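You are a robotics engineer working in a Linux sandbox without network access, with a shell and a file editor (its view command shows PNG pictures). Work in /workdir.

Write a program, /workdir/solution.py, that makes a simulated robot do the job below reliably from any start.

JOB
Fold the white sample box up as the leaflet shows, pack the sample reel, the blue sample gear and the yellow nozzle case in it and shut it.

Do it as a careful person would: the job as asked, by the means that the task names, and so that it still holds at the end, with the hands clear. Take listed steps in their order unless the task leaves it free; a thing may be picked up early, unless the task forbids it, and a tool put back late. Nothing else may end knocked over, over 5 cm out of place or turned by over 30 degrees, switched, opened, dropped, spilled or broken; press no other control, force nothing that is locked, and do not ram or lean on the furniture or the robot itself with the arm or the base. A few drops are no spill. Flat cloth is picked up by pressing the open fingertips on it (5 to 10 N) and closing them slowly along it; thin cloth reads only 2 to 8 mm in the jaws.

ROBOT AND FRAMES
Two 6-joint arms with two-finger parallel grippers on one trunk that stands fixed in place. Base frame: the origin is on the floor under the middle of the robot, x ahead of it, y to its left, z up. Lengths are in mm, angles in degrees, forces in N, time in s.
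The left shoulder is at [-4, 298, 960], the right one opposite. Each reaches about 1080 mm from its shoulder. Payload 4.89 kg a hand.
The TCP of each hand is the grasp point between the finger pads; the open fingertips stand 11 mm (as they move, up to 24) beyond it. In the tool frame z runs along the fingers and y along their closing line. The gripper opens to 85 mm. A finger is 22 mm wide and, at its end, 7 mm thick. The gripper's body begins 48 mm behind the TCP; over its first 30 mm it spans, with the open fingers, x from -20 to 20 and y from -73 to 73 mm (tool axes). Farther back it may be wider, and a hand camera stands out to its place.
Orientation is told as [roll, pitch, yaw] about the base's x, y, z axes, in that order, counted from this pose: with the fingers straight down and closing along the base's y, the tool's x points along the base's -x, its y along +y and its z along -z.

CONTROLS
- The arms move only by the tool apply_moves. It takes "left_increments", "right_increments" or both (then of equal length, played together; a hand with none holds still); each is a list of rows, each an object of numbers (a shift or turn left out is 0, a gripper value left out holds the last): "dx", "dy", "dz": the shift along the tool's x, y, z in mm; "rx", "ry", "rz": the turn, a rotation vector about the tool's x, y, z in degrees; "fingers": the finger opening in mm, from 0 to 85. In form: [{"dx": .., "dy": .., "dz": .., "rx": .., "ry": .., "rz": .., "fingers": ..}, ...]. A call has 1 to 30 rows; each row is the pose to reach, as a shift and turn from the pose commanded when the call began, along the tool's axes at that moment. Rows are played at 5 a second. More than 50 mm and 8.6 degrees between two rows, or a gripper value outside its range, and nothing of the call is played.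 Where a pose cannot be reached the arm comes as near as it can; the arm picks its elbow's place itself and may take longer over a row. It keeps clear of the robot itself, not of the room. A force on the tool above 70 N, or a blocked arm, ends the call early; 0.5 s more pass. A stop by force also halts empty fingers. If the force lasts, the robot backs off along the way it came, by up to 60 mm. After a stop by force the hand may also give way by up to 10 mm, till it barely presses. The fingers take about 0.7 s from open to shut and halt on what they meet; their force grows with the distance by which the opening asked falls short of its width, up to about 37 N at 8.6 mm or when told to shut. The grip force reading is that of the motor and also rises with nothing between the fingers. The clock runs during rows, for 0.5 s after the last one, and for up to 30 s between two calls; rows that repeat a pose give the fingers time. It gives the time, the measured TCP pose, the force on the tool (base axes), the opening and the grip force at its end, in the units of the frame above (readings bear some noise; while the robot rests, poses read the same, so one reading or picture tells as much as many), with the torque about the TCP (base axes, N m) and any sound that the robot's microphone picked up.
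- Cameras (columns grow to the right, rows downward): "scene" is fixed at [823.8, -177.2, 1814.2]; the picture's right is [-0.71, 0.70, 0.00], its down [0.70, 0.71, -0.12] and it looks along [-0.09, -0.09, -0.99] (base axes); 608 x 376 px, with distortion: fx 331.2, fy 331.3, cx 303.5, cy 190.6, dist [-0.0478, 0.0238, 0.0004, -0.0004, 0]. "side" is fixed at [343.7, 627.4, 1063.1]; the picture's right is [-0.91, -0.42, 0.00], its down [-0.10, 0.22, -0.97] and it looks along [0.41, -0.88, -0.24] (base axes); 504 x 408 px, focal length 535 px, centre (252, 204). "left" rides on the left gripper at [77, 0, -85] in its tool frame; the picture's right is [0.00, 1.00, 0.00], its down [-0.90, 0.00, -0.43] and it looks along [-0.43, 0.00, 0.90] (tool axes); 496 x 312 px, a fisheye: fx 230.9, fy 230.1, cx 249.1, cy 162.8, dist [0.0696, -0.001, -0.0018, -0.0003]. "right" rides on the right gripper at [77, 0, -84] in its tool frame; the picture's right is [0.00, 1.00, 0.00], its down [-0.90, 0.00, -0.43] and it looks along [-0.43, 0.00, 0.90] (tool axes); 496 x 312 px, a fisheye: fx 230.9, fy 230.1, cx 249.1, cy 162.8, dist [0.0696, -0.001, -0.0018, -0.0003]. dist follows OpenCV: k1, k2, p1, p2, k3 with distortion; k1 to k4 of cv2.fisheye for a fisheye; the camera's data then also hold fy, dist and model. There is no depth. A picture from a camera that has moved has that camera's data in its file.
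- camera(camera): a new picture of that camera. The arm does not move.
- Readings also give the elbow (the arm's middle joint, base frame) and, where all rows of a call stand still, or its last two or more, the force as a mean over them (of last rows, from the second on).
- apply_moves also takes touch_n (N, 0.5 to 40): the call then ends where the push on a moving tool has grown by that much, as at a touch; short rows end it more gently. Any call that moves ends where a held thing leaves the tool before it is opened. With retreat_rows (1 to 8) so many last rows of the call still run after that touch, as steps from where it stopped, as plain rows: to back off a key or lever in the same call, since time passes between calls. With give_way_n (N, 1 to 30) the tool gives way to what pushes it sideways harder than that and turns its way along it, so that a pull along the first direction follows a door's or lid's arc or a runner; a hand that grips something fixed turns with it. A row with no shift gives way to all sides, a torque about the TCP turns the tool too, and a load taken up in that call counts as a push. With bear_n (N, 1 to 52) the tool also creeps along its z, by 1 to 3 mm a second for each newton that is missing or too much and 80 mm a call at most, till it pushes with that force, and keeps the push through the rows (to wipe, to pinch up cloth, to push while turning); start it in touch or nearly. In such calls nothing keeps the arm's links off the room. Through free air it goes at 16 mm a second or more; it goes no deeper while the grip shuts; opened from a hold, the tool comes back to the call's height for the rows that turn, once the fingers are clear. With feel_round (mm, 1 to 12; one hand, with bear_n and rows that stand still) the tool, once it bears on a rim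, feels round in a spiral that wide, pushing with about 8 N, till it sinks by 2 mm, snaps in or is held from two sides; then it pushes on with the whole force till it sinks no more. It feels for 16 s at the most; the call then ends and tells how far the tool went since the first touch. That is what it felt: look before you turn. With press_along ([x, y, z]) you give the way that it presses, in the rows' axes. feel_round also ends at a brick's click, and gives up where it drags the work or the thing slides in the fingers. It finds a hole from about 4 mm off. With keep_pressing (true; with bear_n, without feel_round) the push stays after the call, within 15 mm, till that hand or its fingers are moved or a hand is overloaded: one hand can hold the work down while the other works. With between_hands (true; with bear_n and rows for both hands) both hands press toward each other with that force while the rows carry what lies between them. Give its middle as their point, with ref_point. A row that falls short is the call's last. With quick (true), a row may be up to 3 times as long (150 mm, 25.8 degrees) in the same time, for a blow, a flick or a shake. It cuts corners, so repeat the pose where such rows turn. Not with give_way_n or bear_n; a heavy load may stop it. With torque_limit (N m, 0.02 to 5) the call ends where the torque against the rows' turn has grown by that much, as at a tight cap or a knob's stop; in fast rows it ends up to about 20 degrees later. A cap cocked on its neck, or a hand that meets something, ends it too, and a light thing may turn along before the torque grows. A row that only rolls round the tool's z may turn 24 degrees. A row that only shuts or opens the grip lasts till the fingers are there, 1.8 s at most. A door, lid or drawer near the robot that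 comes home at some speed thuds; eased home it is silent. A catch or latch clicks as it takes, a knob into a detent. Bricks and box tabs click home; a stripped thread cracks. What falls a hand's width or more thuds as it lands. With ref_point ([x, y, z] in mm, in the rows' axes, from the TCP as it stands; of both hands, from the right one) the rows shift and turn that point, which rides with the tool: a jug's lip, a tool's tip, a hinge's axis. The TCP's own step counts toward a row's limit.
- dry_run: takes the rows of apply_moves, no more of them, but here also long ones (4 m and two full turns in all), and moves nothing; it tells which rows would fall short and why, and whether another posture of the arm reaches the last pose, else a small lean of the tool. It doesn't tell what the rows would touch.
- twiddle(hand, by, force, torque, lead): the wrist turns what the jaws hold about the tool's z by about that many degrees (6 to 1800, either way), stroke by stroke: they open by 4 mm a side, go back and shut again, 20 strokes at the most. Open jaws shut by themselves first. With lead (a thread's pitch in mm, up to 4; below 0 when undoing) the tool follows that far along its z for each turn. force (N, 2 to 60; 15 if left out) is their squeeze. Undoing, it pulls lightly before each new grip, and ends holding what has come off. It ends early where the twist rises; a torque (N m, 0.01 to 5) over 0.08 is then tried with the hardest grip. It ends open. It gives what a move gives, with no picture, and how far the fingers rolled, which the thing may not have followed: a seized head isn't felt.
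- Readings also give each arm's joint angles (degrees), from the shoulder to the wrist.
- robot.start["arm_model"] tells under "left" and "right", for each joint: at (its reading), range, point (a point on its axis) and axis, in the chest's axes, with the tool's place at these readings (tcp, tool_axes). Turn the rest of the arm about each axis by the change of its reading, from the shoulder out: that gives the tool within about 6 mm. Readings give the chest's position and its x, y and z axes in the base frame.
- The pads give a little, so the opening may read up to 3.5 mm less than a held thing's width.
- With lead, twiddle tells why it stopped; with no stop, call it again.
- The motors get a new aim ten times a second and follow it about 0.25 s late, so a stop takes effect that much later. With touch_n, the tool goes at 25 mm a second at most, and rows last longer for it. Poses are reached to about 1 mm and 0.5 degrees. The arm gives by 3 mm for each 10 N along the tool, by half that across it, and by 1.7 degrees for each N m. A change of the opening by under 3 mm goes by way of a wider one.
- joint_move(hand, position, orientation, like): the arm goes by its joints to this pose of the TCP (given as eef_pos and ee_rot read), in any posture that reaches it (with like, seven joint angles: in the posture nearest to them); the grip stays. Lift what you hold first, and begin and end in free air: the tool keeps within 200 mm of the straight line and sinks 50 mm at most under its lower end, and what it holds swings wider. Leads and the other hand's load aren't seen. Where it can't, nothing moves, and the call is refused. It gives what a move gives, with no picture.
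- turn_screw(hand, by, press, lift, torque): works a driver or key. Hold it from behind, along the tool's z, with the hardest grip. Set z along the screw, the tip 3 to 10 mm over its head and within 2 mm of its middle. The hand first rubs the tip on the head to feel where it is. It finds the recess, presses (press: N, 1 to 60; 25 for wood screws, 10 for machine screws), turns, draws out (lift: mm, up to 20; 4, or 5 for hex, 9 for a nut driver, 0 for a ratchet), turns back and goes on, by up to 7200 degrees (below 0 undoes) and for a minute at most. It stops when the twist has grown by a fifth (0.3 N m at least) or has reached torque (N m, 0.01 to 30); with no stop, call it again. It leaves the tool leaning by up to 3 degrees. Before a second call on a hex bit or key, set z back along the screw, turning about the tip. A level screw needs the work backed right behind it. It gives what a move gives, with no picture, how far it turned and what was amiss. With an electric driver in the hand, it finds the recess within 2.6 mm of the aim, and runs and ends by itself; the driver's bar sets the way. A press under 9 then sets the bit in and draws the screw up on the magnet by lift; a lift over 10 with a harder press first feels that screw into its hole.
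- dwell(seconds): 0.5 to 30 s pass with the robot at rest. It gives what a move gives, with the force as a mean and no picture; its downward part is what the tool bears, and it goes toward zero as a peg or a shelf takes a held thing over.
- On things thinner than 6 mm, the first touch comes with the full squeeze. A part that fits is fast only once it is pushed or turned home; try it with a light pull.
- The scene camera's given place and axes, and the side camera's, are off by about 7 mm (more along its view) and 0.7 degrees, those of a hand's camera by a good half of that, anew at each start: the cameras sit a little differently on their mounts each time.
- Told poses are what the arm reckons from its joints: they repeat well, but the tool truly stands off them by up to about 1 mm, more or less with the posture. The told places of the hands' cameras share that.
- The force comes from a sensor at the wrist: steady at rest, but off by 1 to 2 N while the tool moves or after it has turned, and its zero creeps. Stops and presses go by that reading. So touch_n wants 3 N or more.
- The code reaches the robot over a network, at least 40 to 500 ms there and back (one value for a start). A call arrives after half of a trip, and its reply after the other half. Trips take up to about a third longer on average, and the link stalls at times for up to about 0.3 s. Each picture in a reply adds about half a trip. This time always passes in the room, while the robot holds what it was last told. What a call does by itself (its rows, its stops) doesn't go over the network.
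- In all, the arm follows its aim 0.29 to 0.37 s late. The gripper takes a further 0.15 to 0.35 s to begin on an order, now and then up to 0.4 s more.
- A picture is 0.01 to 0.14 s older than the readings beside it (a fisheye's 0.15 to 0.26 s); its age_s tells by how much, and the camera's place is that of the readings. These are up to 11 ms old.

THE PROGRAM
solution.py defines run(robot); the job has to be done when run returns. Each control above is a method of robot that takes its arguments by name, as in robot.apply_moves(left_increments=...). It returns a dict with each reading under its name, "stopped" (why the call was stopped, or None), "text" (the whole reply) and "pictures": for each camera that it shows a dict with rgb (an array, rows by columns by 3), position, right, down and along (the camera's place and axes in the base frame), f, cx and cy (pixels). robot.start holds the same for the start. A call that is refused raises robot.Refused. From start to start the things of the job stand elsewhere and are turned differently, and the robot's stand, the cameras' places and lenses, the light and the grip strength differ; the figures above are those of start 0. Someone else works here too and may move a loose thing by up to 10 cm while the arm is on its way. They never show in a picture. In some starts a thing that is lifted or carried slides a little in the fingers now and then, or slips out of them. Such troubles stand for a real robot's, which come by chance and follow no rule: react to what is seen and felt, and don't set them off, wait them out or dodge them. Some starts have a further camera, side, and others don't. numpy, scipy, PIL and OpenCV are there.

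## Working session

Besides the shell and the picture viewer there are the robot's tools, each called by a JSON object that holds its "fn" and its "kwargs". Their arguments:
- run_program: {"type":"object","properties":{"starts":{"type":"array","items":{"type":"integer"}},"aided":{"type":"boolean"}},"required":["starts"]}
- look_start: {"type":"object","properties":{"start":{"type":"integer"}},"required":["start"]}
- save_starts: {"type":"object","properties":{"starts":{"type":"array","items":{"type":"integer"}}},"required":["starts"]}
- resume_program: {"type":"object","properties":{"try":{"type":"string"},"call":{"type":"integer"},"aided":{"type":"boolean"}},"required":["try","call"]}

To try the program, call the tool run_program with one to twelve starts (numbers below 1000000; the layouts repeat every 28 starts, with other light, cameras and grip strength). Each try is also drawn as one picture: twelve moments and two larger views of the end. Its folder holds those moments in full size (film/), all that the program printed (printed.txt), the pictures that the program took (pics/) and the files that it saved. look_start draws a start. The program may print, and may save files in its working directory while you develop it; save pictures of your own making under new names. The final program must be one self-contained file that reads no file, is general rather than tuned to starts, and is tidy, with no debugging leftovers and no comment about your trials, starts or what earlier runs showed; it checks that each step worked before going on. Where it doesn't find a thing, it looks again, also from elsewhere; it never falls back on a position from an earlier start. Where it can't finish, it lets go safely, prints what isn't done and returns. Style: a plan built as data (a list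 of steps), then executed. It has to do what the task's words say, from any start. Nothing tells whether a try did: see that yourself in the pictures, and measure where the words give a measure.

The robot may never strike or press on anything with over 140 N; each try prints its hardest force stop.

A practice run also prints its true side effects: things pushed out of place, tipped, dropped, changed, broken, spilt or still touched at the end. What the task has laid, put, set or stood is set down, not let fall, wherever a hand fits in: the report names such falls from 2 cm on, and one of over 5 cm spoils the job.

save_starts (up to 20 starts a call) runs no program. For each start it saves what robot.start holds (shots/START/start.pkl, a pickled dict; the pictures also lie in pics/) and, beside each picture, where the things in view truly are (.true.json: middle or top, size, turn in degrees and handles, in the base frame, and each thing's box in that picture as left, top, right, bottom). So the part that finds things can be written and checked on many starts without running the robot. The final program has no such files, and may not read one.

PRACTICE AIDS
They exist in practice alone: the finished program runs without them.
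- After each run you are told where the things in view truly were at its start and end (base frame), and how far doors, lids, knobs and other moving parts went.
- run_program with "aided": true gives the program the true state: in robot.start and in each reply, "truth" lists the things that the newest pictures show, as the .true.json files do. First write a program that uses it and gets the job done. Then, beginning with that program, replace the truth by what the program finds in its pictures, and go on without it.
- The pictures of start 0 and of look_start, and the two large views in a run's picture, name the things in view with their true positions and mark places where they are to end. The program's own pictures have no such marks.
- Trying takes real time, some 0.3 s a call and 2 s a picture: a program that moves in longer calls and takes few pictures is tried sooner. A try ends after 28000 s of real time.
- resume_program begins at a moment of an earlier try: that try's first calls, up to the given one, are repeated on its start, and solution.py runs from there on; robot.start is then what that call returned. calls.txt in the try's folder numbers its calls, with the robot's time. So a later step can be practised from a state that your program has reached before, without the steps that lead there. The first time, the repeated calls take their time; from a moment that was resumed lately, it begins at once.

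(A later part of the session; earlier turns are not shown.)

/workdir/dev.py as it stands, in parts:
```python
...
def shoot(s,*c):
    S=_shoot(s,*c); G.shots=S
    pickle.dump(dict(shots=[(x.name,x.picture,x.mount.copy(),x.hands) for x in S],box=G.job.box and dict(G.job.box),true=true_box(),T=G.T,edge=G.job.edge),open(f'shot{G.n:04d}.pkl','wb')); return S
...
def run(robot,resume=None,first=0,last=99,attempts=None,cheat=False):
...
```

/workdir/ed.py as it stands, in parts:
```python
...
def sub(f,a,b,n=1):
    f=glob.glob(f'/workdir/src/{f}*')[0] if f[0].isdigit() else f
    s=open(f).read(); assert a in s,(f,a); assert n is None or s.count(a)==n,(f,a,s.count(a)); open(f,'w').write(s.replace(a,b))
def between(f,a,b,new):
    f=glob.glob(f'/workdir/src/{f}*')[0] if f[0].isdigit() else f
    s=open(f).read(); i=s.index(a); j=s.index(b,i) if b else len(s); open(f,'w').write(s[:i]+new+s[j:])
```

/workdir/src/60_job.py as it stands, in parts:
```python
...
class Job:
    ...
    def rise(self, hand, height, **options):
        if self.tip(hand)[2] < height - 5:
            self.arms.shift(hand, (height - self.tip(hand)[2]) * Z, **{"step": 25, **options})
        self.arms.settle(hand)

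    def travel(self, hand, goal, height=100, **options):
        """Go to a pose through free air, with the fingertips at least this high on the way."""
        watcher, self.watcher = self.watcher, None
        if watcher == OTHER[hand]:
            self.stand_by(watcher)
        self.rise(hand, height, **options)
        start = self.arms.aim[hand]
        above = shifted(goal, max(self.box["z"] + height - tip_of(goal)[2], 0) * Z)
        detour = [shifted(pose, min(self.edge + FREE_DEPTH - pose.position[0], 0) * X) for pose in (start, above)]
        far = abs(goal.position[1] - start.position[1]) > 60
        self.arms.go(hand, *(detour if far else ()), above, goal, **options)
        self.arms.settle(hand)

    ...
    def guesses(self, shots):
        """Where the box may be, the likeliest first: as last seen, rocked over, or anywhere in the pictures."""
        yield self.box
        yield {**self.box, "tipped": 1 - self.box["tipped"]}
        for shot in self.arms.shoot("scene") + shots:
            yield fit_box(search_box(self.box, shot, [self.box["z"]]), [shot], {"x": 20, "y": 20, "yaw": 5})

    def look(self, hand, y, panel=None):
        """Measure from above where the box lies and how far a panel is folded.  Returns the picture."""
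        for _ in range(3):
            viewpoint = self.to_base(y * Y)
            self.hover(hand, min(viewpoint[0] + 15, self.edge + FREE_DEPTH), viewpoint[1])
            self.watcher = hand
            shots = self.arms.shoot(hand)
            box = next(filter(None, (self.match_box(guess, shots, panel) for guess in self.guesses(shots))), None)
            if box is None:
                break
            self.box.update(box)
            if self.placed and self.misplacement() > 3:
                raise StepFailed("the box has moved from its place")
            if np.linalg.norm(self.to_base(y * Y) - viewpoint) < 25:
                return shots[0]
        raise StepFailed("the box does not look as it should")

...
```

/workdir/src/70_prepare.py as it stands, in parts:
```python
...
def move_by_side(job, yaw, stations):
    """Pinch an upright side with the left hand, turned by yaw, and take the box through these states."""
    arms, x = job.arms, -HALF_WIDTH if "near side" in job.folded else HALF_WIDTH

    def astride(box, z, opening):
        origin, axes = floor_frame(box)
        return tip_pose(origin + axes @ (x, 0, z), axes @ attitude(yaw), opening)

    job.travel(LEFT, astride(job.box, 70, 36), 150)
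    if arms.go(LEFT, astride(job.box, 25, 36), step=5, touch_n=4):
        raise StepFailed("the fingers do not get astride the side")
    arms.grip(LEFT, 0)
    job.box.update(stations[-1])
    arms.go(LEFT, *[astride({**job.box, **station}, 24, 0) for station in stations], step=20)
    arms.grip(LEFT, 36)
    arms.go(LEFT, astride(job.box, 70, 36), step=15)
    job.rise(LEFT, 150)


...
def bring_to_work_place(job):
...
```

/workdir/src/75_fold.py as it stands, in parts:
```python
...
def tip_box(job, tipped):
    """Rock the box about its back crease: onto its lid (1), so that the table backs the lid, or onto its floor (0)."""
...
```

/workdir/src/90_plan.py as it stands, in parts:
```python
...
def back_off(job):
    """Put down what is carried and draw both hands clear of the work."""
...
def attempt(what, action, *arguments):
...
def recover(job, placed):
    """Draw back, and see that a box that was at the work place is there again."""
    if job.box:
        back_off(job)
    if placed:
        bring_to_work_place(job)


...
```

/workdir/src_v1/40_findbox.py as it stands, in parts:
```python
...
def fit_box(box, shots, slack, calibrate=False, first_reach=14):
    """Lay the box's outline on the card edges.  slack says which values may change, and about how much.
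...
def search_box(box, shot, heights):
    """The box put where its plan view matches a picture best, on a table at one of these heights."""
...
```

```bash
cd /workdir && cat src/75*.py src/80*.py src/90*.py
```

```text
# ---------------------------------------------------------------- steps: folding

RIGHT_ON_FLOOR = Hold(RIGHT, -30, attitude(90, -Y, 35), watch_y=100)
RIGHT_ON_FLOOR_REVERSED = Hold(RIGHT, 30, attitude(-90, Y, 35), watch_y=-100)
LEFT_ON_FLOOR = Hold(LEFT, 10, attitude(-90, Y, 35), watch_y=-135)
RIGHT_ON_LID = Hold(RIGHT, 146, attitude(-90, -Y, 31), watch_y=270)
SETTING_TIME = 10                    # seconds that a crease is held so that it keeps its bend
EAR_SPLAY = -12                      # the ears bend outward as their side is pressed over
LOCKED_PANELS = "near side", "far side", "near front ear", "far front ear", "front wall", "wall top", "inner wall"

Fold = namedtuple("Fold", "panel hold along length yaw peak rest seconds lean", defaults=[SETTING_TIME, 0])


def feel_edge(job, hand, place, outward, length, z):
    """Creep along the table toward a panel's edge till it pushes back."""
    arms = job.arms
    before, outward = arms.force(hand), box_frame(job.box)[1] @ outward
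    arms.go(hand, place(length + 5, z), place(length + 2, z))
    for radius in np.arange(length, length - 6, -1.5):
        arms.go(hand, *[place(radius, z)] * 3)
        if (arms.force(hand) - before) @ (outward - 0.6 * Z) > 2.5:
            break


def fold_panel(job, fold):
    """Lift a panel by its edge with the side of the shut fingers, and bend it past the angle that it is to keep."""
    arms, panel, hand = job.arms, PANELS[fold.panel], job.hold(fold.hold)
    outward, length = panel.outward, fold.length
    axes = attitude(fold.yaw, -outward, 3)
    corner = (-CORNER * np.sign(axes[:, 0] @ outward), 0)
    crease = outward * panel.hinge + fold.along * Y

    def place(radius, height, lean=0):
        return job.pose(crease + radius * outward + height * Z, turn(-X, lean) @ axes, at=corner)

    def lift(angle):
        radius = length - 2 - 0.08 * angle
        return place(radius * cosd(angle), z + radius * sind(angle))

    def push(angle):
        radius, lean = length - 11, np.interp(angle, (60, 90), (0, fold.lean))    # away from the holding hand
        return place(radius * cosd(angle) + sind(angle) - 2, 0.5 + radius * sind(angle) - cosd(angle), lean)

    z, begin = -1.5, np.clip(job.box[fold.panel] - 12, 0, 55)
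    job.travel(hand, place(length + 6, 6 + length * sind(begin)))
    if begin == 0:
        arms.go(hand, place(length + 6, -3), step=2, touch_n=3)
        z = max(job.tip(hand, corner)[2] - 1, -2.5)
        feel_edge(job, hand, place, outward, length, z)
        crease = crease + outward * ((job.tip(hand, corner) - crease) @ outward - length)
    arms.go(hand, *map(lift, span(begin + 5, 60, 5)))
    arms.go(hand, *map(push, span(70, fold.peak, 10)))
    arms.wait(fold.seconds)
    arms.go(hand, *map(push, span(fold.peak, 70, 15)), place(length + 6, 45))
    job.box.update({ear: EAR_SPLAY for ear in FLAT if PANELS[ear].parent == fold.panel})
    job.confirm(hand, fold.hold.watch_y, fold.panel, fold.rest, 15)


def fold_side(job):
    """Fold up a side that still lies flat, the one toward the robot first."""
    reversed_ = abs(wrap(job.box["yaw"])) > 90
    side = next(side for side in ("near side", "far side")[::-1 if reversed_ else 1] if side not in job.folded)
    hold, along, yaw = (RIGHT_ON_FLOOR_REVERSED, -20, 180) if reversed_ else (RIGHT_ON_FLOOR, 20, 0)
    fold_panel(job, Fold(side, hold, along, 53.3, yaw, 152, 89))
    job.folded.add(side)


def fold_ear(job, ear, hold, peak, radius):
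    """Swing an ear of an upright side inward, pushing it low down so that the side does not tip."""
    hand = job.hold(hold)
    along, across = PANELS[ear].outward, PANELS[PANELS[ear].parent].outward

    def behind(angle, z=9):
        ahead = -cosd(angle) * across - sind(angle) * along
        point = 82 * across + PANELS[ear].hinge * along + radius * (cosd(angle) * along - sind(angle) * across)
        return job.pose(point - ahead * (1 + np.abs(ahead) @ (CORNER, 6, 0)) + z * Z, attitude(0, along, 30))

    job.travel(hand, behind(-55))
    job.arms.go(hand, *map(behind, span(-40, peak, 10)), step=25)
    job.arms.go(hand, *map(behind, span(peak, 75, 15)), behind(75, 77), step=25)
    job.box[PANELS[ear].parent] = 85
    job.confirm(hand, hold.watch_y, ear, 85, 25)


def square_sides(job, hand):
    """Nudge both sides upright, so that the front ears lie low enough for the inner wall to pass."""
    for across in (-X, X):
        def beside(distance, z=38):
            return job.pose(across * (distance + CORNER) + vec(0, -40, z))
        job.travel(hand, beside(100), 75)
        job.arms.go(hand, beside(76), step=3, touch_n=3)
        job.arms.go(hand, beside(95), beside(95, 75))
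    job.box.update({"near side": 88, "far side": 88})


def on_inner_wall(front, inner, distance, gap):
    """A point just outside the inner wall, with the front wall and the inner wall folded this far."""
    legs = (58, front), (distance, front + inner), (gap, front + inner - 90)
    return -HALF_DEPTH * Y + sum(length * vec(0, -cosd(angle), sind(angle)) for length, angle in legs)


def raise_front_wall(job):
    """Push on the raised inner wall so that it takes the front wall up with it."""
    arms, hand = job.arms, job.hold(LEFT_ON_FLOOR)
    square_sides(job, hand)

    def place(point):
        return job.pose(point, attitude(90, -Y, 3), at=(-CORNER, 0))

    def push(front, inner):
        return place(on_inner_wall(front, inner, 21, 1) - 0.5 * Z)

    job.travel(hand, place((0, -178, 42)))
    arms.go(hand, place((0, -175, 20)), place((0, -128, 20)), step=10)
    arms.go(hand, *[push(front, np.interp(front, (0, 30, 70), (98, 95, 78))) for front in span(6, 84, 6)])
    arms.go(hand, *[push(84, inner) for inner in (85, 92, 100)])
    arms.go(hand, push(84, 75), push(65, 60), push(45, 45), place((0, -140, 62)), step=10)
    job.confirm(hand, LEFT_ON_FLOOR.watch_y, "front wall", 44, 15)


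def roll_inner_wall(job):
    """With one finger of the open right hand, roll the inner wall over the ears and down, till both walls
    are between the fingers."""
    arms = job.arms

    def push(front, inner):
        point = on_inner_wall(front, inner, 24, 2.5) + vec(0, 0.5, -1.4)
        return job.pose(point, attitude(0, -Y, 15), 38, at=(0, 24))

    def straddle(z, opening, lean):
        return job.pose((0, -HALF_DEPTH - 1, z), attitude(0, -Y, lean), opening, at=(0, -opening / 2))

    job.travel(RIGHT, shifted(push(40, 50), -30 * box_frame(job.box)[1][:, 1]))
    arms.go(RIGHT, *[push(front, np.interp(front, (40, 85), (50, 72))) for front in span(40, 85, 5)], step=8)
    strokes = [push(*angles) for angles in ((85, 85), (85, 97), (88, 107), (90, 117), (90, 125))]
    strokes += [straddle(*place) for place in ((32, 30, 10), (26, 26, 6), (22, 20, 2), (22, 12, 0), (22, 7, 0))]
    before = arms.force(RIGHT)
    for pose in strokes:
        arms.go(RIGHT, pose, pose, step=4)
        if (arms.force(RIGHT) - before)[2] > 20:
            raise StepFailed("the inner wall is caught on the ears")
    arms.grip(RIGHT, 18)


def lock_front_wall(job):
    """Roll the inner wall in, pinch the double wall and press on its top till the tabs click into their slots."""
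    arms = job.arms
    square_sides(job, job.hold(LEFT_ON_FLOOR))
    roll_inner_wall(job)
    arms.go(RIGHT, job.pose((-38, -67.3, 26), attitude(0, -X, 18), 18), step=8)
    arms.grip(RIGHT, 8)
    job.let_go()
    pressing = attitude(-178, X, 10)
    job.travel(LEFT, job.pose((60, 120, 110), attitude(-90)))
    job.travel(LEFT, job.pose((60, 80, 110), pressing))
    arms.go(LEFT, job.pose((40, -66, 68), pressing, at=(CORNER, 0)))
    arms.shift(LEFT, -25 * Z, step=5, touch_n=4)
    for force in (20, 24, 28, 32):
        if arms.clicks < 2:
            arms.press(LEFT, force, keep_pressing=True)
            arms.grip(RIGHT, 0)
            arms.grip(RIGHT, 8)
    arms.shift(LEFT, 16 * Z)
    arms.grip(RIGHT, 30)
    job.rise(RIGHT, 100)
    job.travel(LEFT, job.pose((60, 120, 110), attitude(-90)))
    job.stand_by(LEFT)
    if not arms.clicks:
        raise StepFailed("the tabs did not click into their slots")
    job.box.update(dict.fromkeys(LOCKED_PANELS, 90))
    job.look(RIGHT, 0)


def on_lid(back, lid, distance, gap=1):
    """A point just outside the lid, with the back wall and the lid folded this far."""
    legs = (HEIGHT, back), (distance, back + lid), (gap, back + lid - 90)
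    return vec(0, HALF_DEPTH, 0.5) + sum(length * vec(0, cosd(angle), sind(angle)) for length, angle in legs)


def behind_lid(job, back, lid, distance=112, lean=55):
    return job.pose(on_lid(back, lid, distance), attitude(-90, Y, lean), at=(-CORNER, 0))


def raise_back_wall(job):
    """Tip the tray by its front wall, get the left fingers under the lid and swing the back wall upright."""
    arms = job.arms
    job.let_go()
    job.look(RIGHT, 0)

    def pinch(tilt, opening, z=28):
        return job.pose(vec(0, -70, 0) + turn(X, tilt) @ (0, 3, z), turn(X, tilt) @ UPRIGHT, opening)

    job.travel(RIGHT, pinch(0, 30, 65))
    if arms.go(RIGHT, pinch(0, 30), step=5, touch_n=4) or not 3 < arms.grip(RIGHT, 0) < 10:
        raise StepFailed("the front wall is not between the fingers")
    job.travel(LEFT, behind_lid(job, 10, 0, 200))
    arms.go(RIGHT, *[pinch(tilt, 0) for tilt in span(4, 20, 4)], carrying=True)
    arms.go(LEFT, behind_lid(job, 14, 0, 100), step=20)
    arms.play({LEFT: [behind_lid(job, 16 + 19 * share, 0, 102 + 10 * share) for share in span(0, 1, 0.25)],
               RIGHT: [pinch(16 - 16 * share, 0) for share in span(0, 1, 0.25)]})
    arms.go(LEFT, *[behind_lid(job, back, 8) for back in span(40, 90, 5)])
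    arms.wait(SETTING_TIME)
    arms.go(LEFT, *[behind_lid(job, back, 0) for back in span(85, 25, 5)], behind_lid(job, 25, 0, 200))
    arms.grip(RIGHT, 30)
    job.stand_by(LEFT)
    job.confirm(RIGHT, 0, "back wall", 40, 12)


def tip_box(job, tipped):
    """Rock the box about its back crease: onto its lid (1), so that the table backs the lid, or onto its floor (0)."""
    job.let_go()
    job.look(LEFT, 100)
    if job.box["tipped"] != tipped:
        move_by_side(job, 90, [{"tipped": share} for share in span(1 - tipped, tipped, 0.08)])
        job.look(LEFT, 100)
    if job.box["tipped"] != tipped:
        raise StepFailed("the box rocked back")


# ---------------------------------------------------------------- steps: packing and shutting

def find_in_box(job, sample):
    """Where a sample lies in the box (box frame), or None."""
    shot = job.look(RIGHT, 0)
    middle, half = job.to_base(CARD * Z), vec(HALF_WIDTH, HALF_DEPTH, 0)
    floor = middle[2], middle - half, middle + half
    seen = spot_flange(shot, *floor) if sample is REEL else spot_sample(sample, shot, *floor)
    return seen and job.to_box(seen.centre)


def fetch(job, sample, x, y, axes):
    """Bring a sample over a place in the box, gripped upright across its width."""
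    grasp = pick_up(job, sample)
    if grasp.axes[2, 2] > -cosd(1) or grasp.opening != sample.width:
        park(job, sample)
        pick_up(job, sample)
    job.travel(RIGHT, job.pose((x, -130, CARRY_HEIGHT), axes), CARRY_HEIGHT, step=25, carrying=True)
    job.travel(RIGHT, job.pose((x, y, OVER_WALLS), axes), OVER_WALLS, step=25, carrying=True)


def pack(job, sample, x, y, yaw):
    """Set a sample at its place on the box's floor, clear of where the wings and the flap come down."""
    axes = attitude(yaw)
    for _ in range(4):
        centre = find_in_box(job, sample)
        if centre is None:
            fetch(job, sample, x, y, axes)
        elif abs((centre - (x, y, 0)) @ axes[:, 0]) > 5:
            take(job, sample, job.pose((*centre[:2], 5), axes, sample.width), 9)
            job.arms.go(RIGHT, job.pose((x, y, CARRY_HEIGHT), axes), step=10, carrying=True)
        else:
            return
        set_down(job, sample, 12)
    raise StepFailed(f"the {sample.name} does not stay at its place")


def bend_lid_over(job):
    """While the right fingers back the box, raise the lid and roll it forward over its crease."""
    arms = job.arms

    def backing(y):
        return job.pose((0, y, 45), attitude(90, -Y, 50), at=(-CORNER, 0))

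    job.travel(RIGHT, backing(-95))
    arms.go(RIGHT, backing(-HALF_DEPTH), step=5)
    job.travel(LEFT, behind_lid(job, 22, 0, 190))
    arms.go(LEFT, *[behind_lid(job, back, 3) for back in span(22, 85, 5)])
    arms.go(LEFT, behind_lid(job, 84, 0, 16, 40), behind_lid(job, 90, 0, 16, 40), step=10)
    arms.go(LEFT, *[behind_lid(job, 91, lid, 16, 36) for lid in span(8, 55, 4)])
    arms.press(LEFT, 18, keep_pressing=True)
    arms.wait(5)
    arms.go(RIGHT, backing(-110))


def tuck_flap(job):
    """Push the flap inward and down, so that its edge enters behind the front wall."""
    def place(point):
        return job.pose(point, attitude(90, -Y, 20), at=(-CORNER, 0))

    def on_flap(lid, flap, gap=1):
        angle = 90 + lid + flap
        return place(on_lid(90, lid, LID_LENGTH, 0) + turn(X, angle) @ (0, 28, -gap))

    job.arms.go(RIGHT, place((0, -110, 150)), on_flap(54, 60, 25))
    for angles in (54, 62), (56, 72), (58, 82), (60, 92), (62, 102), (64, 110), (66, 110), (70, 106), (74, 102):
        job.arms.go(RIGHT, on_flap(*angles), step=5)
    job.arms.go(RIGHT, place((0, -75, 75)), place((0, -75, 125)), place((0, -25, 125)), step=15)


def shut_lid(job):
    arms = job.arms
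    job.look(RIGHT, 0, "back wall")
    bend_lid_over(job)
    tuck_flap(job)
    arms.go(RIGHT, job.pose((0, -40, HEIGHT + 1), attitude(90)), step=5, touch_n=12)
    arms.wait(SETTING_TIME)
    arms.shift(LEFT, 35 * Z)
    job.stand_by(LEFT)
    job.box.update({"back wall": 90, "flap": 90})
    job.confirm(RIGHT, 40, "lid", 90, 10)
    job.stand_by(RIGHT)


# ---------------------------------------------------------------- the plan

Step = namedtuple("Step", "what action arguments", defaults=[()])
ATTEMPTS = 5

PLAN = [
    Step("find the blank", find_blank),
    Step("take the samples out of the blank's way", clear_the_way),
    Step("calibrate the cameras", calibrate_cameras),
    Step("fold up the first side", fold_side),
    Step("bring the box to the work place", bring_to_work_place),
    Step("fold up the second side", fold_side),
    Step("fold in the far back ear", fold_ear, ["far back ear", RIGHT_ON_FLOOR, 168, 45]),
    Step("fold in the near back ear", fold_ear, ["near back ear", RIGHT_ON_FLOOR, 168, 45]),
    Step("fold in the far front ear", fold_ear, ["far front ear", LEFT_ON_FLOOR, 165, 48]),
    Step("fold in the near front ear", fold_ear, ["near front ear", LEFT_ON_FLOOR, 165, 48]),
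    Step("lift the inner wall", fold_panel, [Fold("inner wall", LEFT_ON_FLOOR, 0, 52, 90, 100, 43, 0.5)]),
    Step("raise the front wall", raise_front_wall),
    Step("lock the front wall", lock_front_wall),
    Step("fold up the back wall", raise_back_wall),
    Step("tip the box onto its lid", tip_box, [1]),
    Step("fold in the flap", fold_panel, [Fold("flap", RIGHT_ON_LID, 0, 46.5, -90, 100, 60, lean=8)]),
    Step("fold in the near wing", fold_panel, [Fold("near wing", RIGHT_ON_LID, 220, 46, 0, 158, 93, lean=12)]),
    Step("fold in the far wing", fold_panel, [Fold("far wing", RIGHT_ON_LID, 220, 46, 0, 158, 93, lean=12)]),
    Step("tip the box back onto its floor", tip_box, [0]),
    Step("pack the reel", pack, [REEL, -13, -27, -90]),
    Step("pack the gear", pack, [GEAR, -13, 32, 90]),
    Step("pack the nozzle case", pack, [CASE, 42, 4, 0]),
    Step("shut the lid", shut_lid),
]


def back_off(job):
    """Put down what is carried and draw both hands clear of the work."""
    arms = job.arms
    if job.carried and arms.grip(RIGHT, 0) > 10:
        park(job, job.carried)
    job.carried = job.holding = None
    for hand in HANDS:
        if job.tip(hand)[2] < VIEW_HEIGHT - 20:
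            if arms.measured(hand).opening > 1:
                arms.grip(hand, min(arms.measured(hand).opening + 15, 85))
            arms.shift(hand, 20 * Z, step=10)
            arms.shift(hand, -40 * arms.aim[hand].axes[:, 2], step=15)
            arms.settle(hand)
    for hand in HANDS:
        job.stand_by(hand)


def attempt(what, action, *arguments):
    try:
        action(*arguments)
        return True
    except StepFailed as failure:
        print(f"Could not {what}: {failure}")
        return False


def recover(job, placed):
    """Draw back, and see that a box that was at the work place is there again."""
    if job.box:
        back_off(job)
    if placed:
        bring_to_work_place(job)


def carry_out(job, step):
    placed = job.placed
    for _ in range(ATTEMPTS):
        if attempt(step.what, step.action, job, *step.arguments):
            return True
        if not any(attempt("get ready again", recover, job, placed) for _ in range(3)):
            break
    return False


def run(robot):
    job = Job(robot)
    for number, step in enumerate(PLAN):
        if not carry_out(job, step):
            print("Not done: " + "; ".join(step.what for step in PLAN[number:]))
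            return
    print("The box is folded, packed and shut.")
```

```bash
cd /workdir && cat > /tmp/e.py <<'EOF'
from ed import *
sub('60','''        self.rise(hand, height, **options)
        start = self.arms.aim[hand]''','''        height += 60 * self.box["tipped"]
        self.rise(hand, height, **options)
        start = self.arms.aim[hand]''')
between('60','''        yield self.box
''','''    def look(self''','''        states = [self.box, {**self.box, "tipped": 1 - self.box["tipped"]}][:2 if self.box["back wall"] else 1]
        yield from states
        for shot, state in product(self.arms.shoot("scene") + shots, states):
            yield fit_box(search_box(state, shot, [state["z"]]), [shot], {"x": 20, "y": 20, "yaw": 5})

''')
sub('70','''    job.travel(LEFT, astride(job.box, 70, 36), 150)
''','''    job.travel(LEFT, astride(job.box, 70, 36))
''')
sub('70','''    job.rise(LEFT, 150)
''','')
EOF
cat ed.py; PYTHONPATH=. python3 /tmp/e.py; grep -n -A8 "def guesses" src/60_job.py; cat fake.py | head -150
```

```text
import glob
def sub(f,a,b,n=1):
    f=glob.glob(f'/workdir/src/{f}*')[0] if f[0].isdigit() else f
    s=open(f).read(); assert a in s,(f,a); assert n is None or s.count(a)==n,(f,a,s.count(a)); open(f,'w').write(s.replace(a,b))
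def between(f,a,b,new):
    f=glob.glob(f'/workdir/src/{f}*')[0] if f[0].isdigit() else f
    s=open(f).read(); i=s.index(a); j=s.index(b,i) if b else len(s); open(f,'w').write(s[:i]+new+s[j:])
93:    def guesses(self, shots):
94-        """Where the box may be, the likeliest first: as last seen, rocked over, or anywhere in the pictures."""
95-        states = [self.box, {**self.box, "tipped": 1 - self.box["tipped"]}][:2 if self.box["back wall"] else 1]
96-        yield from states
97-        for shot, state in product(self.arms.shoot("scene") + shots, states):
98-            yield fit_box(search_box(state, shot, [state["z"]]), [shot], {"x": 20, "y": 20, "yaw": 5})
99-
100-    def look(self, hand, y, panel=None):
101-        """Measure from above where the box lies and how far a panel is folded.  Returns the picture."""
# kinematic rehearsal of the plan: reach, arm-arm clearance, min y of the right arm
from devlib import *
import devlib as D, kin, functools
from scipy.spatial.distance import cdist
kin.hand0=kin.hand
_h=functools.lru_cache(None)(lambda w:kin.hand0(w))
kin.hand=lambda w:_h(int(w)//4*4).copy()
E=[602,503,553,597,502,454,451,500,451,552,406,504,456,502,549,553,451,603,406,405,602,548,405,403,603,401,451,553]
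def caller():
    f=sys._getframe(2); n=[]
    while f:
        if 'src' in f.f_code.co_filename and f.f_code.co_name not in('play','go','shift','travel','rise','hover'): n.append(f"{f.f_code.co_name}:{f.f_lineno}")
        f=f.f_back
    return n
class S: pass
def clear(a,b):
    a=a[a[:,1]<b[:,1].max()+200]; 
    if not len(a): return 99
    b=b[b[:,1]>a[:,1].min()-200]
    return (cdist(a[:,:3],b[:,:3])-a[:,None,3]-b[None,:,3]).min()
def play(s,paths,step=40,carrying=False,**o):
    c=caller(); key='<'.join(c[:3])
    for row in s.rows(paths,max(step,10) if 'touch_n' in o else 40):
        moved=False
        for h,p in row.items():
            if np.abs(p.position-s.aim[h].position).max()<.1 and np.abs(p.axes-s.aim[h].axes).max()<.01: continue
            moved=True
            q,ok=kin.ik(h,p.position,p.axes,S.q[h]); S.q[h]=q; S.b[h]=kin.body(h,q,p.opening)
            if not ok: S.bad.setdefault((S.step,'REACH '+h,key),p.position.round())
            S.j3=min(S.j3,q[2])
            if S.step in S.boxsteps:
                P=np.concatenate([np.concatenate([r.mean(0)+k*(r[::2]-r.mean(0)) for k in(1,.8,.6,.4,.2)]) for r in box_rims(S.job.box)]); B=S.b[h]; B=B[(np.linalg.norm(B[:,:3]-tip_of(p),axis=1)>45)]
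                dd=(cdist(B[:,:3],P)-B[:,3:]).min()
                if dd<25: k=(S.step,'box '+h,key); S.bad[k]=min(round(dd),S.bad.get(k,99))
            if q[2]<15: S.bad.setdefault((S.step,'stretched '+h,key),p.position.round())
        s.aim.update(row)
        if moved:
            d=clear(S.b[LEFT],S.b[RIGHT])
            if d<S.lim: k=(S.step,'near',key); S.bad[k]=min(round(d),S.bad.get(k,99))
            S.miny=min(S.miny,(S.b[RIGHT][:,1]-S.b[RIGHT][:,3]).min())
        if 'touch_n' in o and any(tip_of(p)[2]<741 for p in row.values()):
            for h,p in row.items(): s.aim[h]=shifted(p,(741.5-tip_of(p)[2])*Z)
            return True
    return False
def grip(s,h,w):
    c=caller()[0]; s.aim[h]=s.aim[h]._replace(opening=w)
    if w==0 and c.startswith('take'): return sys._getframe(1).f_locals['grasp'].opening
    if c.startswith('set_down'): k=sys._getframe(1).f_locals['sample']; S.items[k]=Sighting(vec(*tip_of(s.aim[h])[:2],749),np.degrees(np.arctan2(-s.aim[h].axes[1,0],-s.aim[h].axes[0,0])),.9)
    if c.startswith('lock'): s.clicks+=1
    return 6 if w==0 else w
Arms.play=play; Arms.grip=grip; Arms.wait=lambda s,t:None; Arms.force=lambda s,h:vec(0,0,30)
_m=Arms.measured; Arms.measured=lambda s,h:s.aim[h] if hasattr(s,'aim') else _m(s,h)
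Arms.shoot=lambda s,*c:[None]*len(c)
Job.match_box=lambda s,g,sh,p:dict(g)
D.fit_box=lambda b,*a,**k:b; D.well_seen=lambda *a:True
D.spot_sample=lambda k,sh,z,lo,hi:next((v for m,v in S.items.items() if m.name==k.name and np.all(v.centre[:2]>lo[:2]) and np.all(v.centre[:2]<hi[:2])),None)
D.spot_flange=lambda *a:D.spot_sample(REEL,*a)
D.search_box=lambda *a:dict(S.box); D.find_table_edge=lambda *a:S.edge
class Rb: pass
def rehearse(n,skip=(),lim=45,dy=0,hook=None,boxsteps=()):
    S.boxsteps=boxsteps
    d=pickle.load(open(f'shots/{n}/start.pkl','rb')); _,T=start_shots(n); r=Rb(); r.start=d; job=S.job=Job(r); b=T['white sample box']
    S.box={**FLAT,'x':b['centre'][0],'y':b['centre'][1]+dy,'z':740,'tipped':0,'yaw':b['yaw']}; S.edge=E[n]; S.lim=lim
    S.items={k:next(Sighting(vec(*t['centre']),t['yaw'],.9) for m,t in T.items() if m.endswith(k.name)) for k in SAMPLES}
    S.q={h:np.array(d[h+'_joint angles'])[kin.J] for h in HANDS}; S.b={h:kin.body(h,S.q[h],85) for h in HANDS}; S.bad={}; S.j3=999
    y0=(S.b[RIGHT][:,1]-S.b[RIGHT][:,3]).min(); S.miny=0; ys=[]
    for i,st in enumerate(PLAN):
        S.step=i
        if i in skip:
            Arms.play=lambda s,paths,*a,**k:s.aim.update({h:p[-1] for h,p in paths.items()})
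        else: Arms.play=play
        if hook: hook(job,i)
        try: st.action(job,*st.arguments)
        except StepFailed as e: print('  failed',i,e)
        if i in(1,4,18,21): ys.append(round(S.miny)); S.miny=0
    print(n,'edge',E[n],'box',round(S.box['x']),round(S.box['y']),round(S.box['yaw']),'miny start',round(y0),ys,'j3',round(S.j3),flush=True)
    for k,v in S.bad.items(): print('   ',*k,v)
if __name__=='__main__':
    for n in eval(sys.argv[1]): rehearse(n,**eval('dict(%s)'%(sys.argv[2] if len(sys.argv)>2 else '')))
```

```bash
cd /workdir && cat > /tmp/e.py <<'EOF'
from ed import *
between('90','def recover(','def run(','''def recover(job, placed, tipped):
    """Draw back, and see that a box that was at the work place lies there again as it did."""
    if job.box:
        back_off(job)
    if placed:
        bring_to_work_place(job)
        tip_box(job, tipped)


def carry_out(job, step):
    before = job.placed, job.placed and job.box["tipped"]
    for _ in range(ATTEMPTS):
        if attempt(step.what, step.action, job, *step.arguments):
            return True
        if not any(attempt("get ready again", recover, job, *before) for _ in range(3)):
            break
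    return False


''')
EOF
PYTHONPATH=. python3 /tmp/e.py; timeout 500 python3 fake.py '[0,25]' 'lim=4,boxsteps=range(13,19)'; cat dev.py; ./mk 'attempts=1,resume="042:84",first=14,last=22'
```

```text
0 edge 602 box 754 -116 -15 miny start -683 [-683, -561, -561, -581] j3 26
    13 box right raise_back_wall:194 19
    13 box right raise_back_wall:197 12
    13 box right raise_back_wall:199 12
    14 box left move_by_side:74<tip_box:214 19
    14 box left move_by_side:78<tip_box:214 -13
    15 box right hold:141<fold_panel:27 7
    16 box left fold_panel:52 21
    17 box left fold_panel:52 21
    18 box right let_go:127<tip_box:211 24
    18 box left move_by_side:74<tip_box:214 19
    18 box left move_by_side:78<tip_box:214 -5
25 edge 401 box 565 -65 1 miny start -589 [-589, -515, -515, -566] j3 78
    13 box right raise_back_wall:194 19
    13 box right raise_back_wall:197 12
    13 box right raise_back_wall:199 12
    14 box left move_by_side:74<tip_box:214 19
    14 box left move_by_side:78<tip_box:214 -13
    15 box right hold:141<fold_panel:27 7
    16 box left fold_panel:52 21
    17 box left fold_panel:52 21
    18 box right let_go:127<tip_box:211 24
    18 box left move_by_side:74<tip_box:214 19
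    18 box left move_by_side:78<tip_box:214 -5
# dev wrapper: execs src/*.py, logs truth vs estimate, checkpoints job state for resume
import glob,pickle,os,time,sys
for _f in sorted(glob.glob('/workdir/src/*.py')): exec(compile(open(_f).read(),_f,'exec'))
AB={'left side':'near side','right side':'far side','left front ear':'near front ear','right front ear':'far front ear','left back ear':'near back ear','right back ear':'far back ear','front wall':'front wall','wall top':'wall top','inner wall':'inner wall','back wall':'back wall','lid':'lid','left lid wing':'near wing','right lid wing':'far wing','lid flap':'flap'}
SH=dict(zip(AB.values(),'LS RS LF RF LB RB FW WT IW BW LID LW RW FL'.split()))
class G: job=None; T={}; n=0; ang={}; log=None
def log(*a):
    print(*a,file=G.log,flush=True)
def true_box():
    T=G.T; b=T.get('white sample box')
    if not b: return None
    if b.get('tilt',0)>20:
        o=vec(*b['centre'])-turn(Z,b['yaw'])@Y*69.5*(1-cosd(b['tilt'])); return {**FLAT,**G.ang,'x':o[0],'y':o[1],'z':740,'yaw':b['yaw'],'tipped':1}
    M={'left side':(-81,0),'right side':(81,0),'front wall':(0,-69.5),'back wall':(0,69.5)}
    A=[(0,0)]+[M[k] for k in M if k in T]; B=[b['centre'][:2]]+[T[k]['pivot'][:2] for k in M if k in T]
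    if 'lid' in T and 'back wall' in T and abs(T['back wall']['now'])<3 and abs(T['lid']['now'])<3:
        A+=[(0,122.5),(0,188.7)];B+=[T['lid']['pivot'][:2],T['lid']['centre'][:2]]
    A=np.array(A)@[1,1j];B=np.array(B)@[1,1j]
    a=np.angle(np.sum((B-B.mean())*np.conj(A-A.mean()))) if len(A)>2 else np.radians(b['yaw']); o=B.mean()-A.mean()*np.exp(1j*a)
    return {**FLAT,**G.ang,'x':o.real,'y':o.imag,'z':740,'yaw':np.degrees(a),'tipped':0}
class Proxy:
    def __init__(s,r): s.r=r; s.start=r.start; s.Refused=r.Refused
    def __getattr__(s,k):
        def call(**kw):
            L=getattr(s.r,k)(**kw); G.n+=1; ch=[]
            if 'truth' in L:
                G.T={t['name'].replace('white sample box ',''):t for t in L['truth']}
                for n,m in AB.items():
                    if n in G.T:
                        v=G.T[n]['now']
                        if abs(v-G.shown.get(m,0))>1.6: ch.append(f"{SH[m]}={v:.0f}"); G.shown[m]=v
                        G.ang[m]=v
                for n,t in G.T.items():
                    if n not in AB and 'centre' in t:
                        v=np.r_[t['centre'],t.get('yaw',0) if 'box' in n or 'case' in n else 0,t.get('tilt',0)]
                        if np.abs(v-G.shown.get(n,0)).max()>1.6: ch.append(n.split()[-1]+str(v.round().astype(int).tolist()).replace(' ','')); G.shown[n]=v
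            if k!='camera':
                f=sys._getframe(1); names=[]
                while f and f.f_code.co_name not in('carry_out','run'):
                    if f.f_code.co_name not in('play','go','shift') and 'src' in f.f_code.co_filename: names.append(f.f_code.co_name+(':%d'%f.f_lineno if f.f_code.co_filename[13]>'6' or '65' in f.f_code.co_filename else ''))
                    f=f.f_back
                j=G.job; o=[]
                for h in HANDS:
                    if h+'_increments' in kw or (k=='dwell' and kw['seconds']>1):
                        R=Rotation.from_euler('xyz',L[h+'_ee_rot'],degrees=True).as_matrix()@FINGERS_DOWN; p=vec(*L[h+'_eef_pos'])+R[:,2]*24.2
                        if j.box: p=j.to_box(p)
                        o.append(f"{h[0].upper()}{p.round(1).tolist()}F{np.round(L[h+'_force'],1).tolist()}w{L[h+'_width']}".replace(' ',''))
                extra=[l.replace('the force on the tool changed by as much as was asked','TOUCH')[:45 if 'as was asked' in l else 140] for l in L['text'].split('\n') if not l.startswith(('stops so','left_','right_','time','chest','left joints allow','right joints allow'))]
                quiet=names and (names[0] in('travel','rise') or 'shoot' in names) and not ch and not extra
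                log('.' if quiet else '',f"[{G.n}]",'<'.join(names[:2]),*o,'|',*ch,*extra); G.t=L.get('time')
            return L
        return call
_shoot=Arms.shoot
def shoot(s,*c):
    S=_shoot(s,*c); G.shots=S
    pickle.dump(dict(shots=[(x.name,x.picture,x.mount.copy(),x.hands) for x in S],box=G.job.box and dict(G.job.box),true=true_box(),T=G.T,edge=G.job.edge),open(f'shot{G.n:04d}.pkl','wb')); return S
Arms.shoot=shoot
def cmp(box,panels=()):
    t=true_box()
    if not t: return ' '.join(f"{SH.get(k,k)}={box[k]:.1f}" for k in('x','y','z','yaw',*panels))
    return 'err '+' '.join(f"{k}{wrap(box[k]-t[k]):+.1f}" for k in('x','y','z','yaw'))+' '+' '.join(f"{SH[k]}={box[k]:.0f}({t[k]:.0f})" for k in panels)
_match=Job.match_box
_well=well_seen
def well_seen(b,s,k): G.sup=outline_support(b,s); return _well(b,s,k)
def match(s,guess,shots,panel):
    b=_match(s,guess,shots,panel); panels=[panel] if panel else []
    if b: c,e=G.sup; log(f' LOOK {G.n} {shots[0].name} {c:.0f}/{e:.0f}',cmp(b,panels))
    else: log(f' LOOK {G.n} failed {G.sup[0]:.0f}/{G.sup[1]:.0f}')
    if G.cheat=='bad':
        t=true_box()
        if not b or any(abs(b[k]-t[k])>10 for k in panels): log(' CHEATED'); return {**t,'z':guess['z']}
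    elif G.cheat: return true_box()
    return b
Job.match_box=match
_spot=spot_sample
def spot_sample(sample,shot,*a):
    r=_spot(sample,shot,*a); t=next((t for n,t in G.T.items() if n.endswith(sample.name)),None)
    log('. SPOT',G.n,sample.name,shot.name,r and (f"{r.score:.2f}",(r.centre-(t['centre'] if t else 0)).round(1).tolist(),None if sample.round else wrap(r.yaw-(t['yaw'] if t else 0),180))); return r
_fl=spot_flange
def spot_flange(shot,*a):
    r=_fl(shot,*a); t=G.T.get('sample reel'); log('. SPOT',G.n,'flange',r and (f"{r.score:.2f}",(r.centre-(t['centre'] if t else 0)).round(1).tolist())); return r
def run(robot,resume=None,first=0,last=99,attempts=None,cheat=False):
    global ATTEMPTS
    G.cheat=cheat
    if attempts: ATTEMPTS=attempts
    G.log=open('log.txt','a'); G.n=0; G.shown={}; G.ang={}; G.T={}; G.t=0
    P=Proxy(robot)
    if 'left_eef_pos' not in P.start: P.start=robot.dwell(seconds=.5); G.n=1
    job=G.job=Job(P)
    if resume:
        d=pickle.load(open('/workdir/runs/'+resume.replace(':','_start')+f'/step{first}.pkl','rb')); G.n+=d.pop('n')
        job.arms.mounts=d.pop('mounts'); job.arms.clicks=d.pop('clicks'); job.arms.aim={h:Pose(*p) for h,p in d.pop('aim').items()}
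        job.samples={SAMPLES[i]:Sighting(*s) for i,s in d.pop('samples').items()}; h=d.pop('holding'); job.holding=h and globals()[h]; job.__dict__.update(d); job.box.setdefault('tipped',0)
    for i,step in list(enumerate(PLAN))[first:last+1]:
        d={k:v for k,v in job.__dict__.items() if k not in('arms','carried')}
        d.update(n=G.n,mounts=job.arms.mounts,clicks=job.arms.clicks,aim={h:tuple(p) for h,p in job.arms.aim.items()},samples={SAMPLES.index(k):tuple(v) for k,v in job.samples.items()},holding=next((k for k,v in globals().items() if job.holding and v is job.holding),None))
        pickle.dump(d,open(f'step{i}.pkl','wb'))
        log(f'STEP {i} call {G.n} t={G.t} {step.what}',cmp(job.box) if job.box and i<5 else '',' '.join(f"{SH[k]}={v:.0f}" for k,v in G.ang.items() if abs(v)>1.5) if i in(11,13,19,22) else '')
        if i==last: break
        if not carry_out(job,step): log('FAILED',step.what); print('FAILED',i); return
    log('END',G.n,G.t,' '.join(f"{SH[k]}={v:.0f}" for k,v in G.ang.items() if abs(v)>1.5))
```

```bash
cd /workdir && ./mk 'attempts=1,resume="042:84",first=14'
```

```text
(no output)
```

{"fn": "resume_program", "kwargs": {"try": "042_start84", "call": 254, "aided": true}}

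```text
start 84: the program ran to its end; ended at 760 s after 104 calls; force stops 0; side effects: none; picture: runs/043_start84/film.png
truly, at the start (base frame, mm): white sample box middle [754.0, -116.0, 741.0], turned -15.0 degrees; sample reel middle [952.0, -486.0, 749.0], turned 25.0 degrees; white sample box inside top [754.0, -115.0, 742.0], turned -15.0 degrees; blue sample gear middle [769.0, -385.0, 748.0], turned 1.0 degrees; yellow nozzle case middle [662.0, -515.0, 748.0], turned 68.0 degrees; white sample box left side middle [650.0, -88.0, 741.0], turned to -0.0 degrees (shut 90.0, open 0.0); white sample box left back ear middle [675.0, 4.0, 741.0], turned to 0.0 degrees (shut 90.0, open 0.0); white sample box left front ear middle [625.0, -182.0, 741.0], turned to -0.0 degrees (shut 90.0, open 0.0); white sample box left lid wing middle [709.0, 95.0, 741.0], turned to 0.0 degrees (shut 90.0, open 0.0); white sample box back wall middle [779.0, -23.0, 741.0], turned to -0.0 degrees (shut 90.0, open 0.0); white sample box front wall middle [729.0, -209.0, 741.0], turned to -0.0 degrees (shut 90.0, open 0.0); white sample box lid middle [803.0, 66.0, 741.0], turned to 0.0 degrees (shut 90.0, open 0.0); white sample box wall top middle [722.0, -237.0, 741.0], turned to -0.0 degrees (shut 90.0, open 0.0); white sample box inner wall middle [714.0, -265.0, 741.0], turned to -0.0 degrees (shut 90.0, open 0.0); white sample box lid flap middle [826.0, 151.0, 741.0], turned to 0.0 degrees (shut 90.0, open 0.0); white sample box right side middle [858.0, -144.0, 741.0], turned to -0.0 degrees (shut 90.0, open 0.0)
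truly, at the end (base frame, mm): white sample box middle [715.0, 77.0, 741.0], turned -1.0 degrees; sample reel middle [952.0, -486.0, 749.0], turned 25.0 degrees; white sample box inside top [715.0, 79.0, 742.0], turned -1.0 degrees; blue sample gear middle [769.0, -385.0, 748.0], turned 1.0 degrees; yellow nozzle case middle [662.0, -515.0, 748.0], turned 68.0 degrees; white sample box lid flap middle [719.0, 295.0, 872.0], turned to 60.1 degrees (shut 90.0, open 0.0); white sample box right lid wing middle [793.0, 233.0, 829.0], turned to 95.0 degrees (shut 90.0, open 0.0); white sample box lid middle [718.0, 244.0, 811.0], turned to -0.6 degrees (shut 90.0, open 0.0); white sample box left lid wing middle [642.0, 236.0, 829.0], turned to 94.2 degrees (shut 90.0, open 0.0); white sample box right back ear middle [769.0, 145.0, 767.0], turned to 86.7 degrees (shut 90.0, open 0.0); white sample box back wall middle [716.0, 169.0, 757.0], turned to 36.2 degrees (shut 90.0, open 0.0); white sample box left back ear middle [663.0, 147.0, 767.0], turned to 86.8 degrees (shut 90.0, open 0.0); white sample box right side middle [796.0, 76.0, 768.0], turned to 89.9 degrees (shut 90.0, open 0.0); white sample box wall top middle [714.0, 10.0, 794.0], turned to 91.9 degrees (shut 90.0, open 0.0); white sample box left side middle [634.0, 79.0, 768.0], turned to 90.0 degrees (shut 90.0, open 0.0); white sample box inner wall middle [714.0, 13.0, 768.0], turned to 87.3 degrees (shut 90.0, open 0.0)
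truly, parts that move: white sample box left side turns from 90 (shut) to 0 (open) degrees: -0 at the start, -0 to 149.5 on the way, 90 at the end; white sample box left back ear turns from 90 (shut) to 0 (open) degrees: 0 at the start, -27.7 to 168.1 on the way, 86.8 at the end; white sample box left front ear turns from 90 (shut) to 0 (open) degrees: -0 at the start, -27.7 to 165.8 on the way, 89.6 at the end; white sample box left lid wing turns from 90 (shut) to 0 (open) degrees: 0 at the start, 0 to 157.8 on the way, 94.2 at the end; white sample box back wall turns from 90 (shut) to 0 (open) degrees: -0 at the start, -2.6 to 39.5 on the way, 36.2 at the end; white sample box front wall turns from 90 (shut) to 0 (open) degrees: -0 at the start, -0.2 to 90.5 on the way, 89.5 at the end; white sample box lid turns from 90 (shut) to 0 (open) degrees: 0 at the start, -1 to 12.8 on the way, -0.6 at the end; white sample box wall top turns from 90 (shut) to 0 (open) degrees: -0 at the start, -0 to 95.1 on the way, 91.9 at the end
Could not pack the reel: the fingers met something on the way down to the reel
FAILED 19
```

```bash
cd /workdir && sed -n '/STEP 19/,$p' runs/043_start84/log.txt | cut -c1-240
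```

```text
STEP 19 call 338 t=723.8 pack the reel  LS=90 RS=90 LF=90 RF=90 FW=90 WT=92 IW=87 LW=94 RW=95 FL=60 LB=87 RB=87 BW=36
. [339] travel<hover L[-11.4,403.5,195.8]F[2.9,-1.8,-3.9]w0.0 |
. [340] travel<hover R[14.1,0.2,194.4]F[1.8,-0.9,2.4]w0.0 |
. [341] wait<shoot |
 LOOK 342 right 1242/1280 err x-0.4 y-1.0 z-0.0 yaw+0.2 
. SPOT 342 flange None
 [343] travel<pick_up:76 R[238.8,-524.9,96.4]F[1.5,-2.5,0.7]w79.9 | leaflet[1042,-178,873,-108,0]
. [344] wait<shoot |
. SPOT 345 reel right ('0.94', [0.2, 0.0, -0.0], None)
. [346] travel<take:62 R[248.8,-559.1,69.8]F[0.9,-1.7,0.0]w79.9 |
 [347] take:63<pick_up:84 R[249.1,-558.8,40.6]F[0.6,0.5,0.0]w79.9 | stopped in row 8 (right hand): TOUCH; the com
 [348] grip<back_off:42 R[249.0,-559.1,40.7]F[0.9,0.3,-0.3]w85.1 |
 [349] back_off:43<recover:62 R[248.8,-558.7,60.6]F[0.5,-0.1,-0.4]w84.7 |
 [350] back_off:44<recover:62 R[245.5,-545.5,97.6]F[0.7,0.4,-0.2]w85.1 |
. [351] travel<hover L[-16.6,403.1,195.2]F[2.9,-1.2,-3.7]w0.0 |
. [352] travel<hover R[-3.2,-275.2,194.6]F[0.4,1.1,2.2]w0.0 |
. [353] travel<hover L[15.5,40.7,195.4]F[3.0,-1.1,-3.9]w0.0 |
. [354] wait<shoot |
 LOOK 355 left 1156/1289 err x-0.4 y-0.5 z-0.0 yaw+0.7 
. [356] travel<hover L[14.7,100.0,195.2]F[2.9,-1.4,-3.7]w0.0 |
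. [357] wait<shoot |
 LOOK 358 left 1113/1274 err x+0.3 y-0.5 z-0.0 yaw+0.7 
FAILED pack the reel
```

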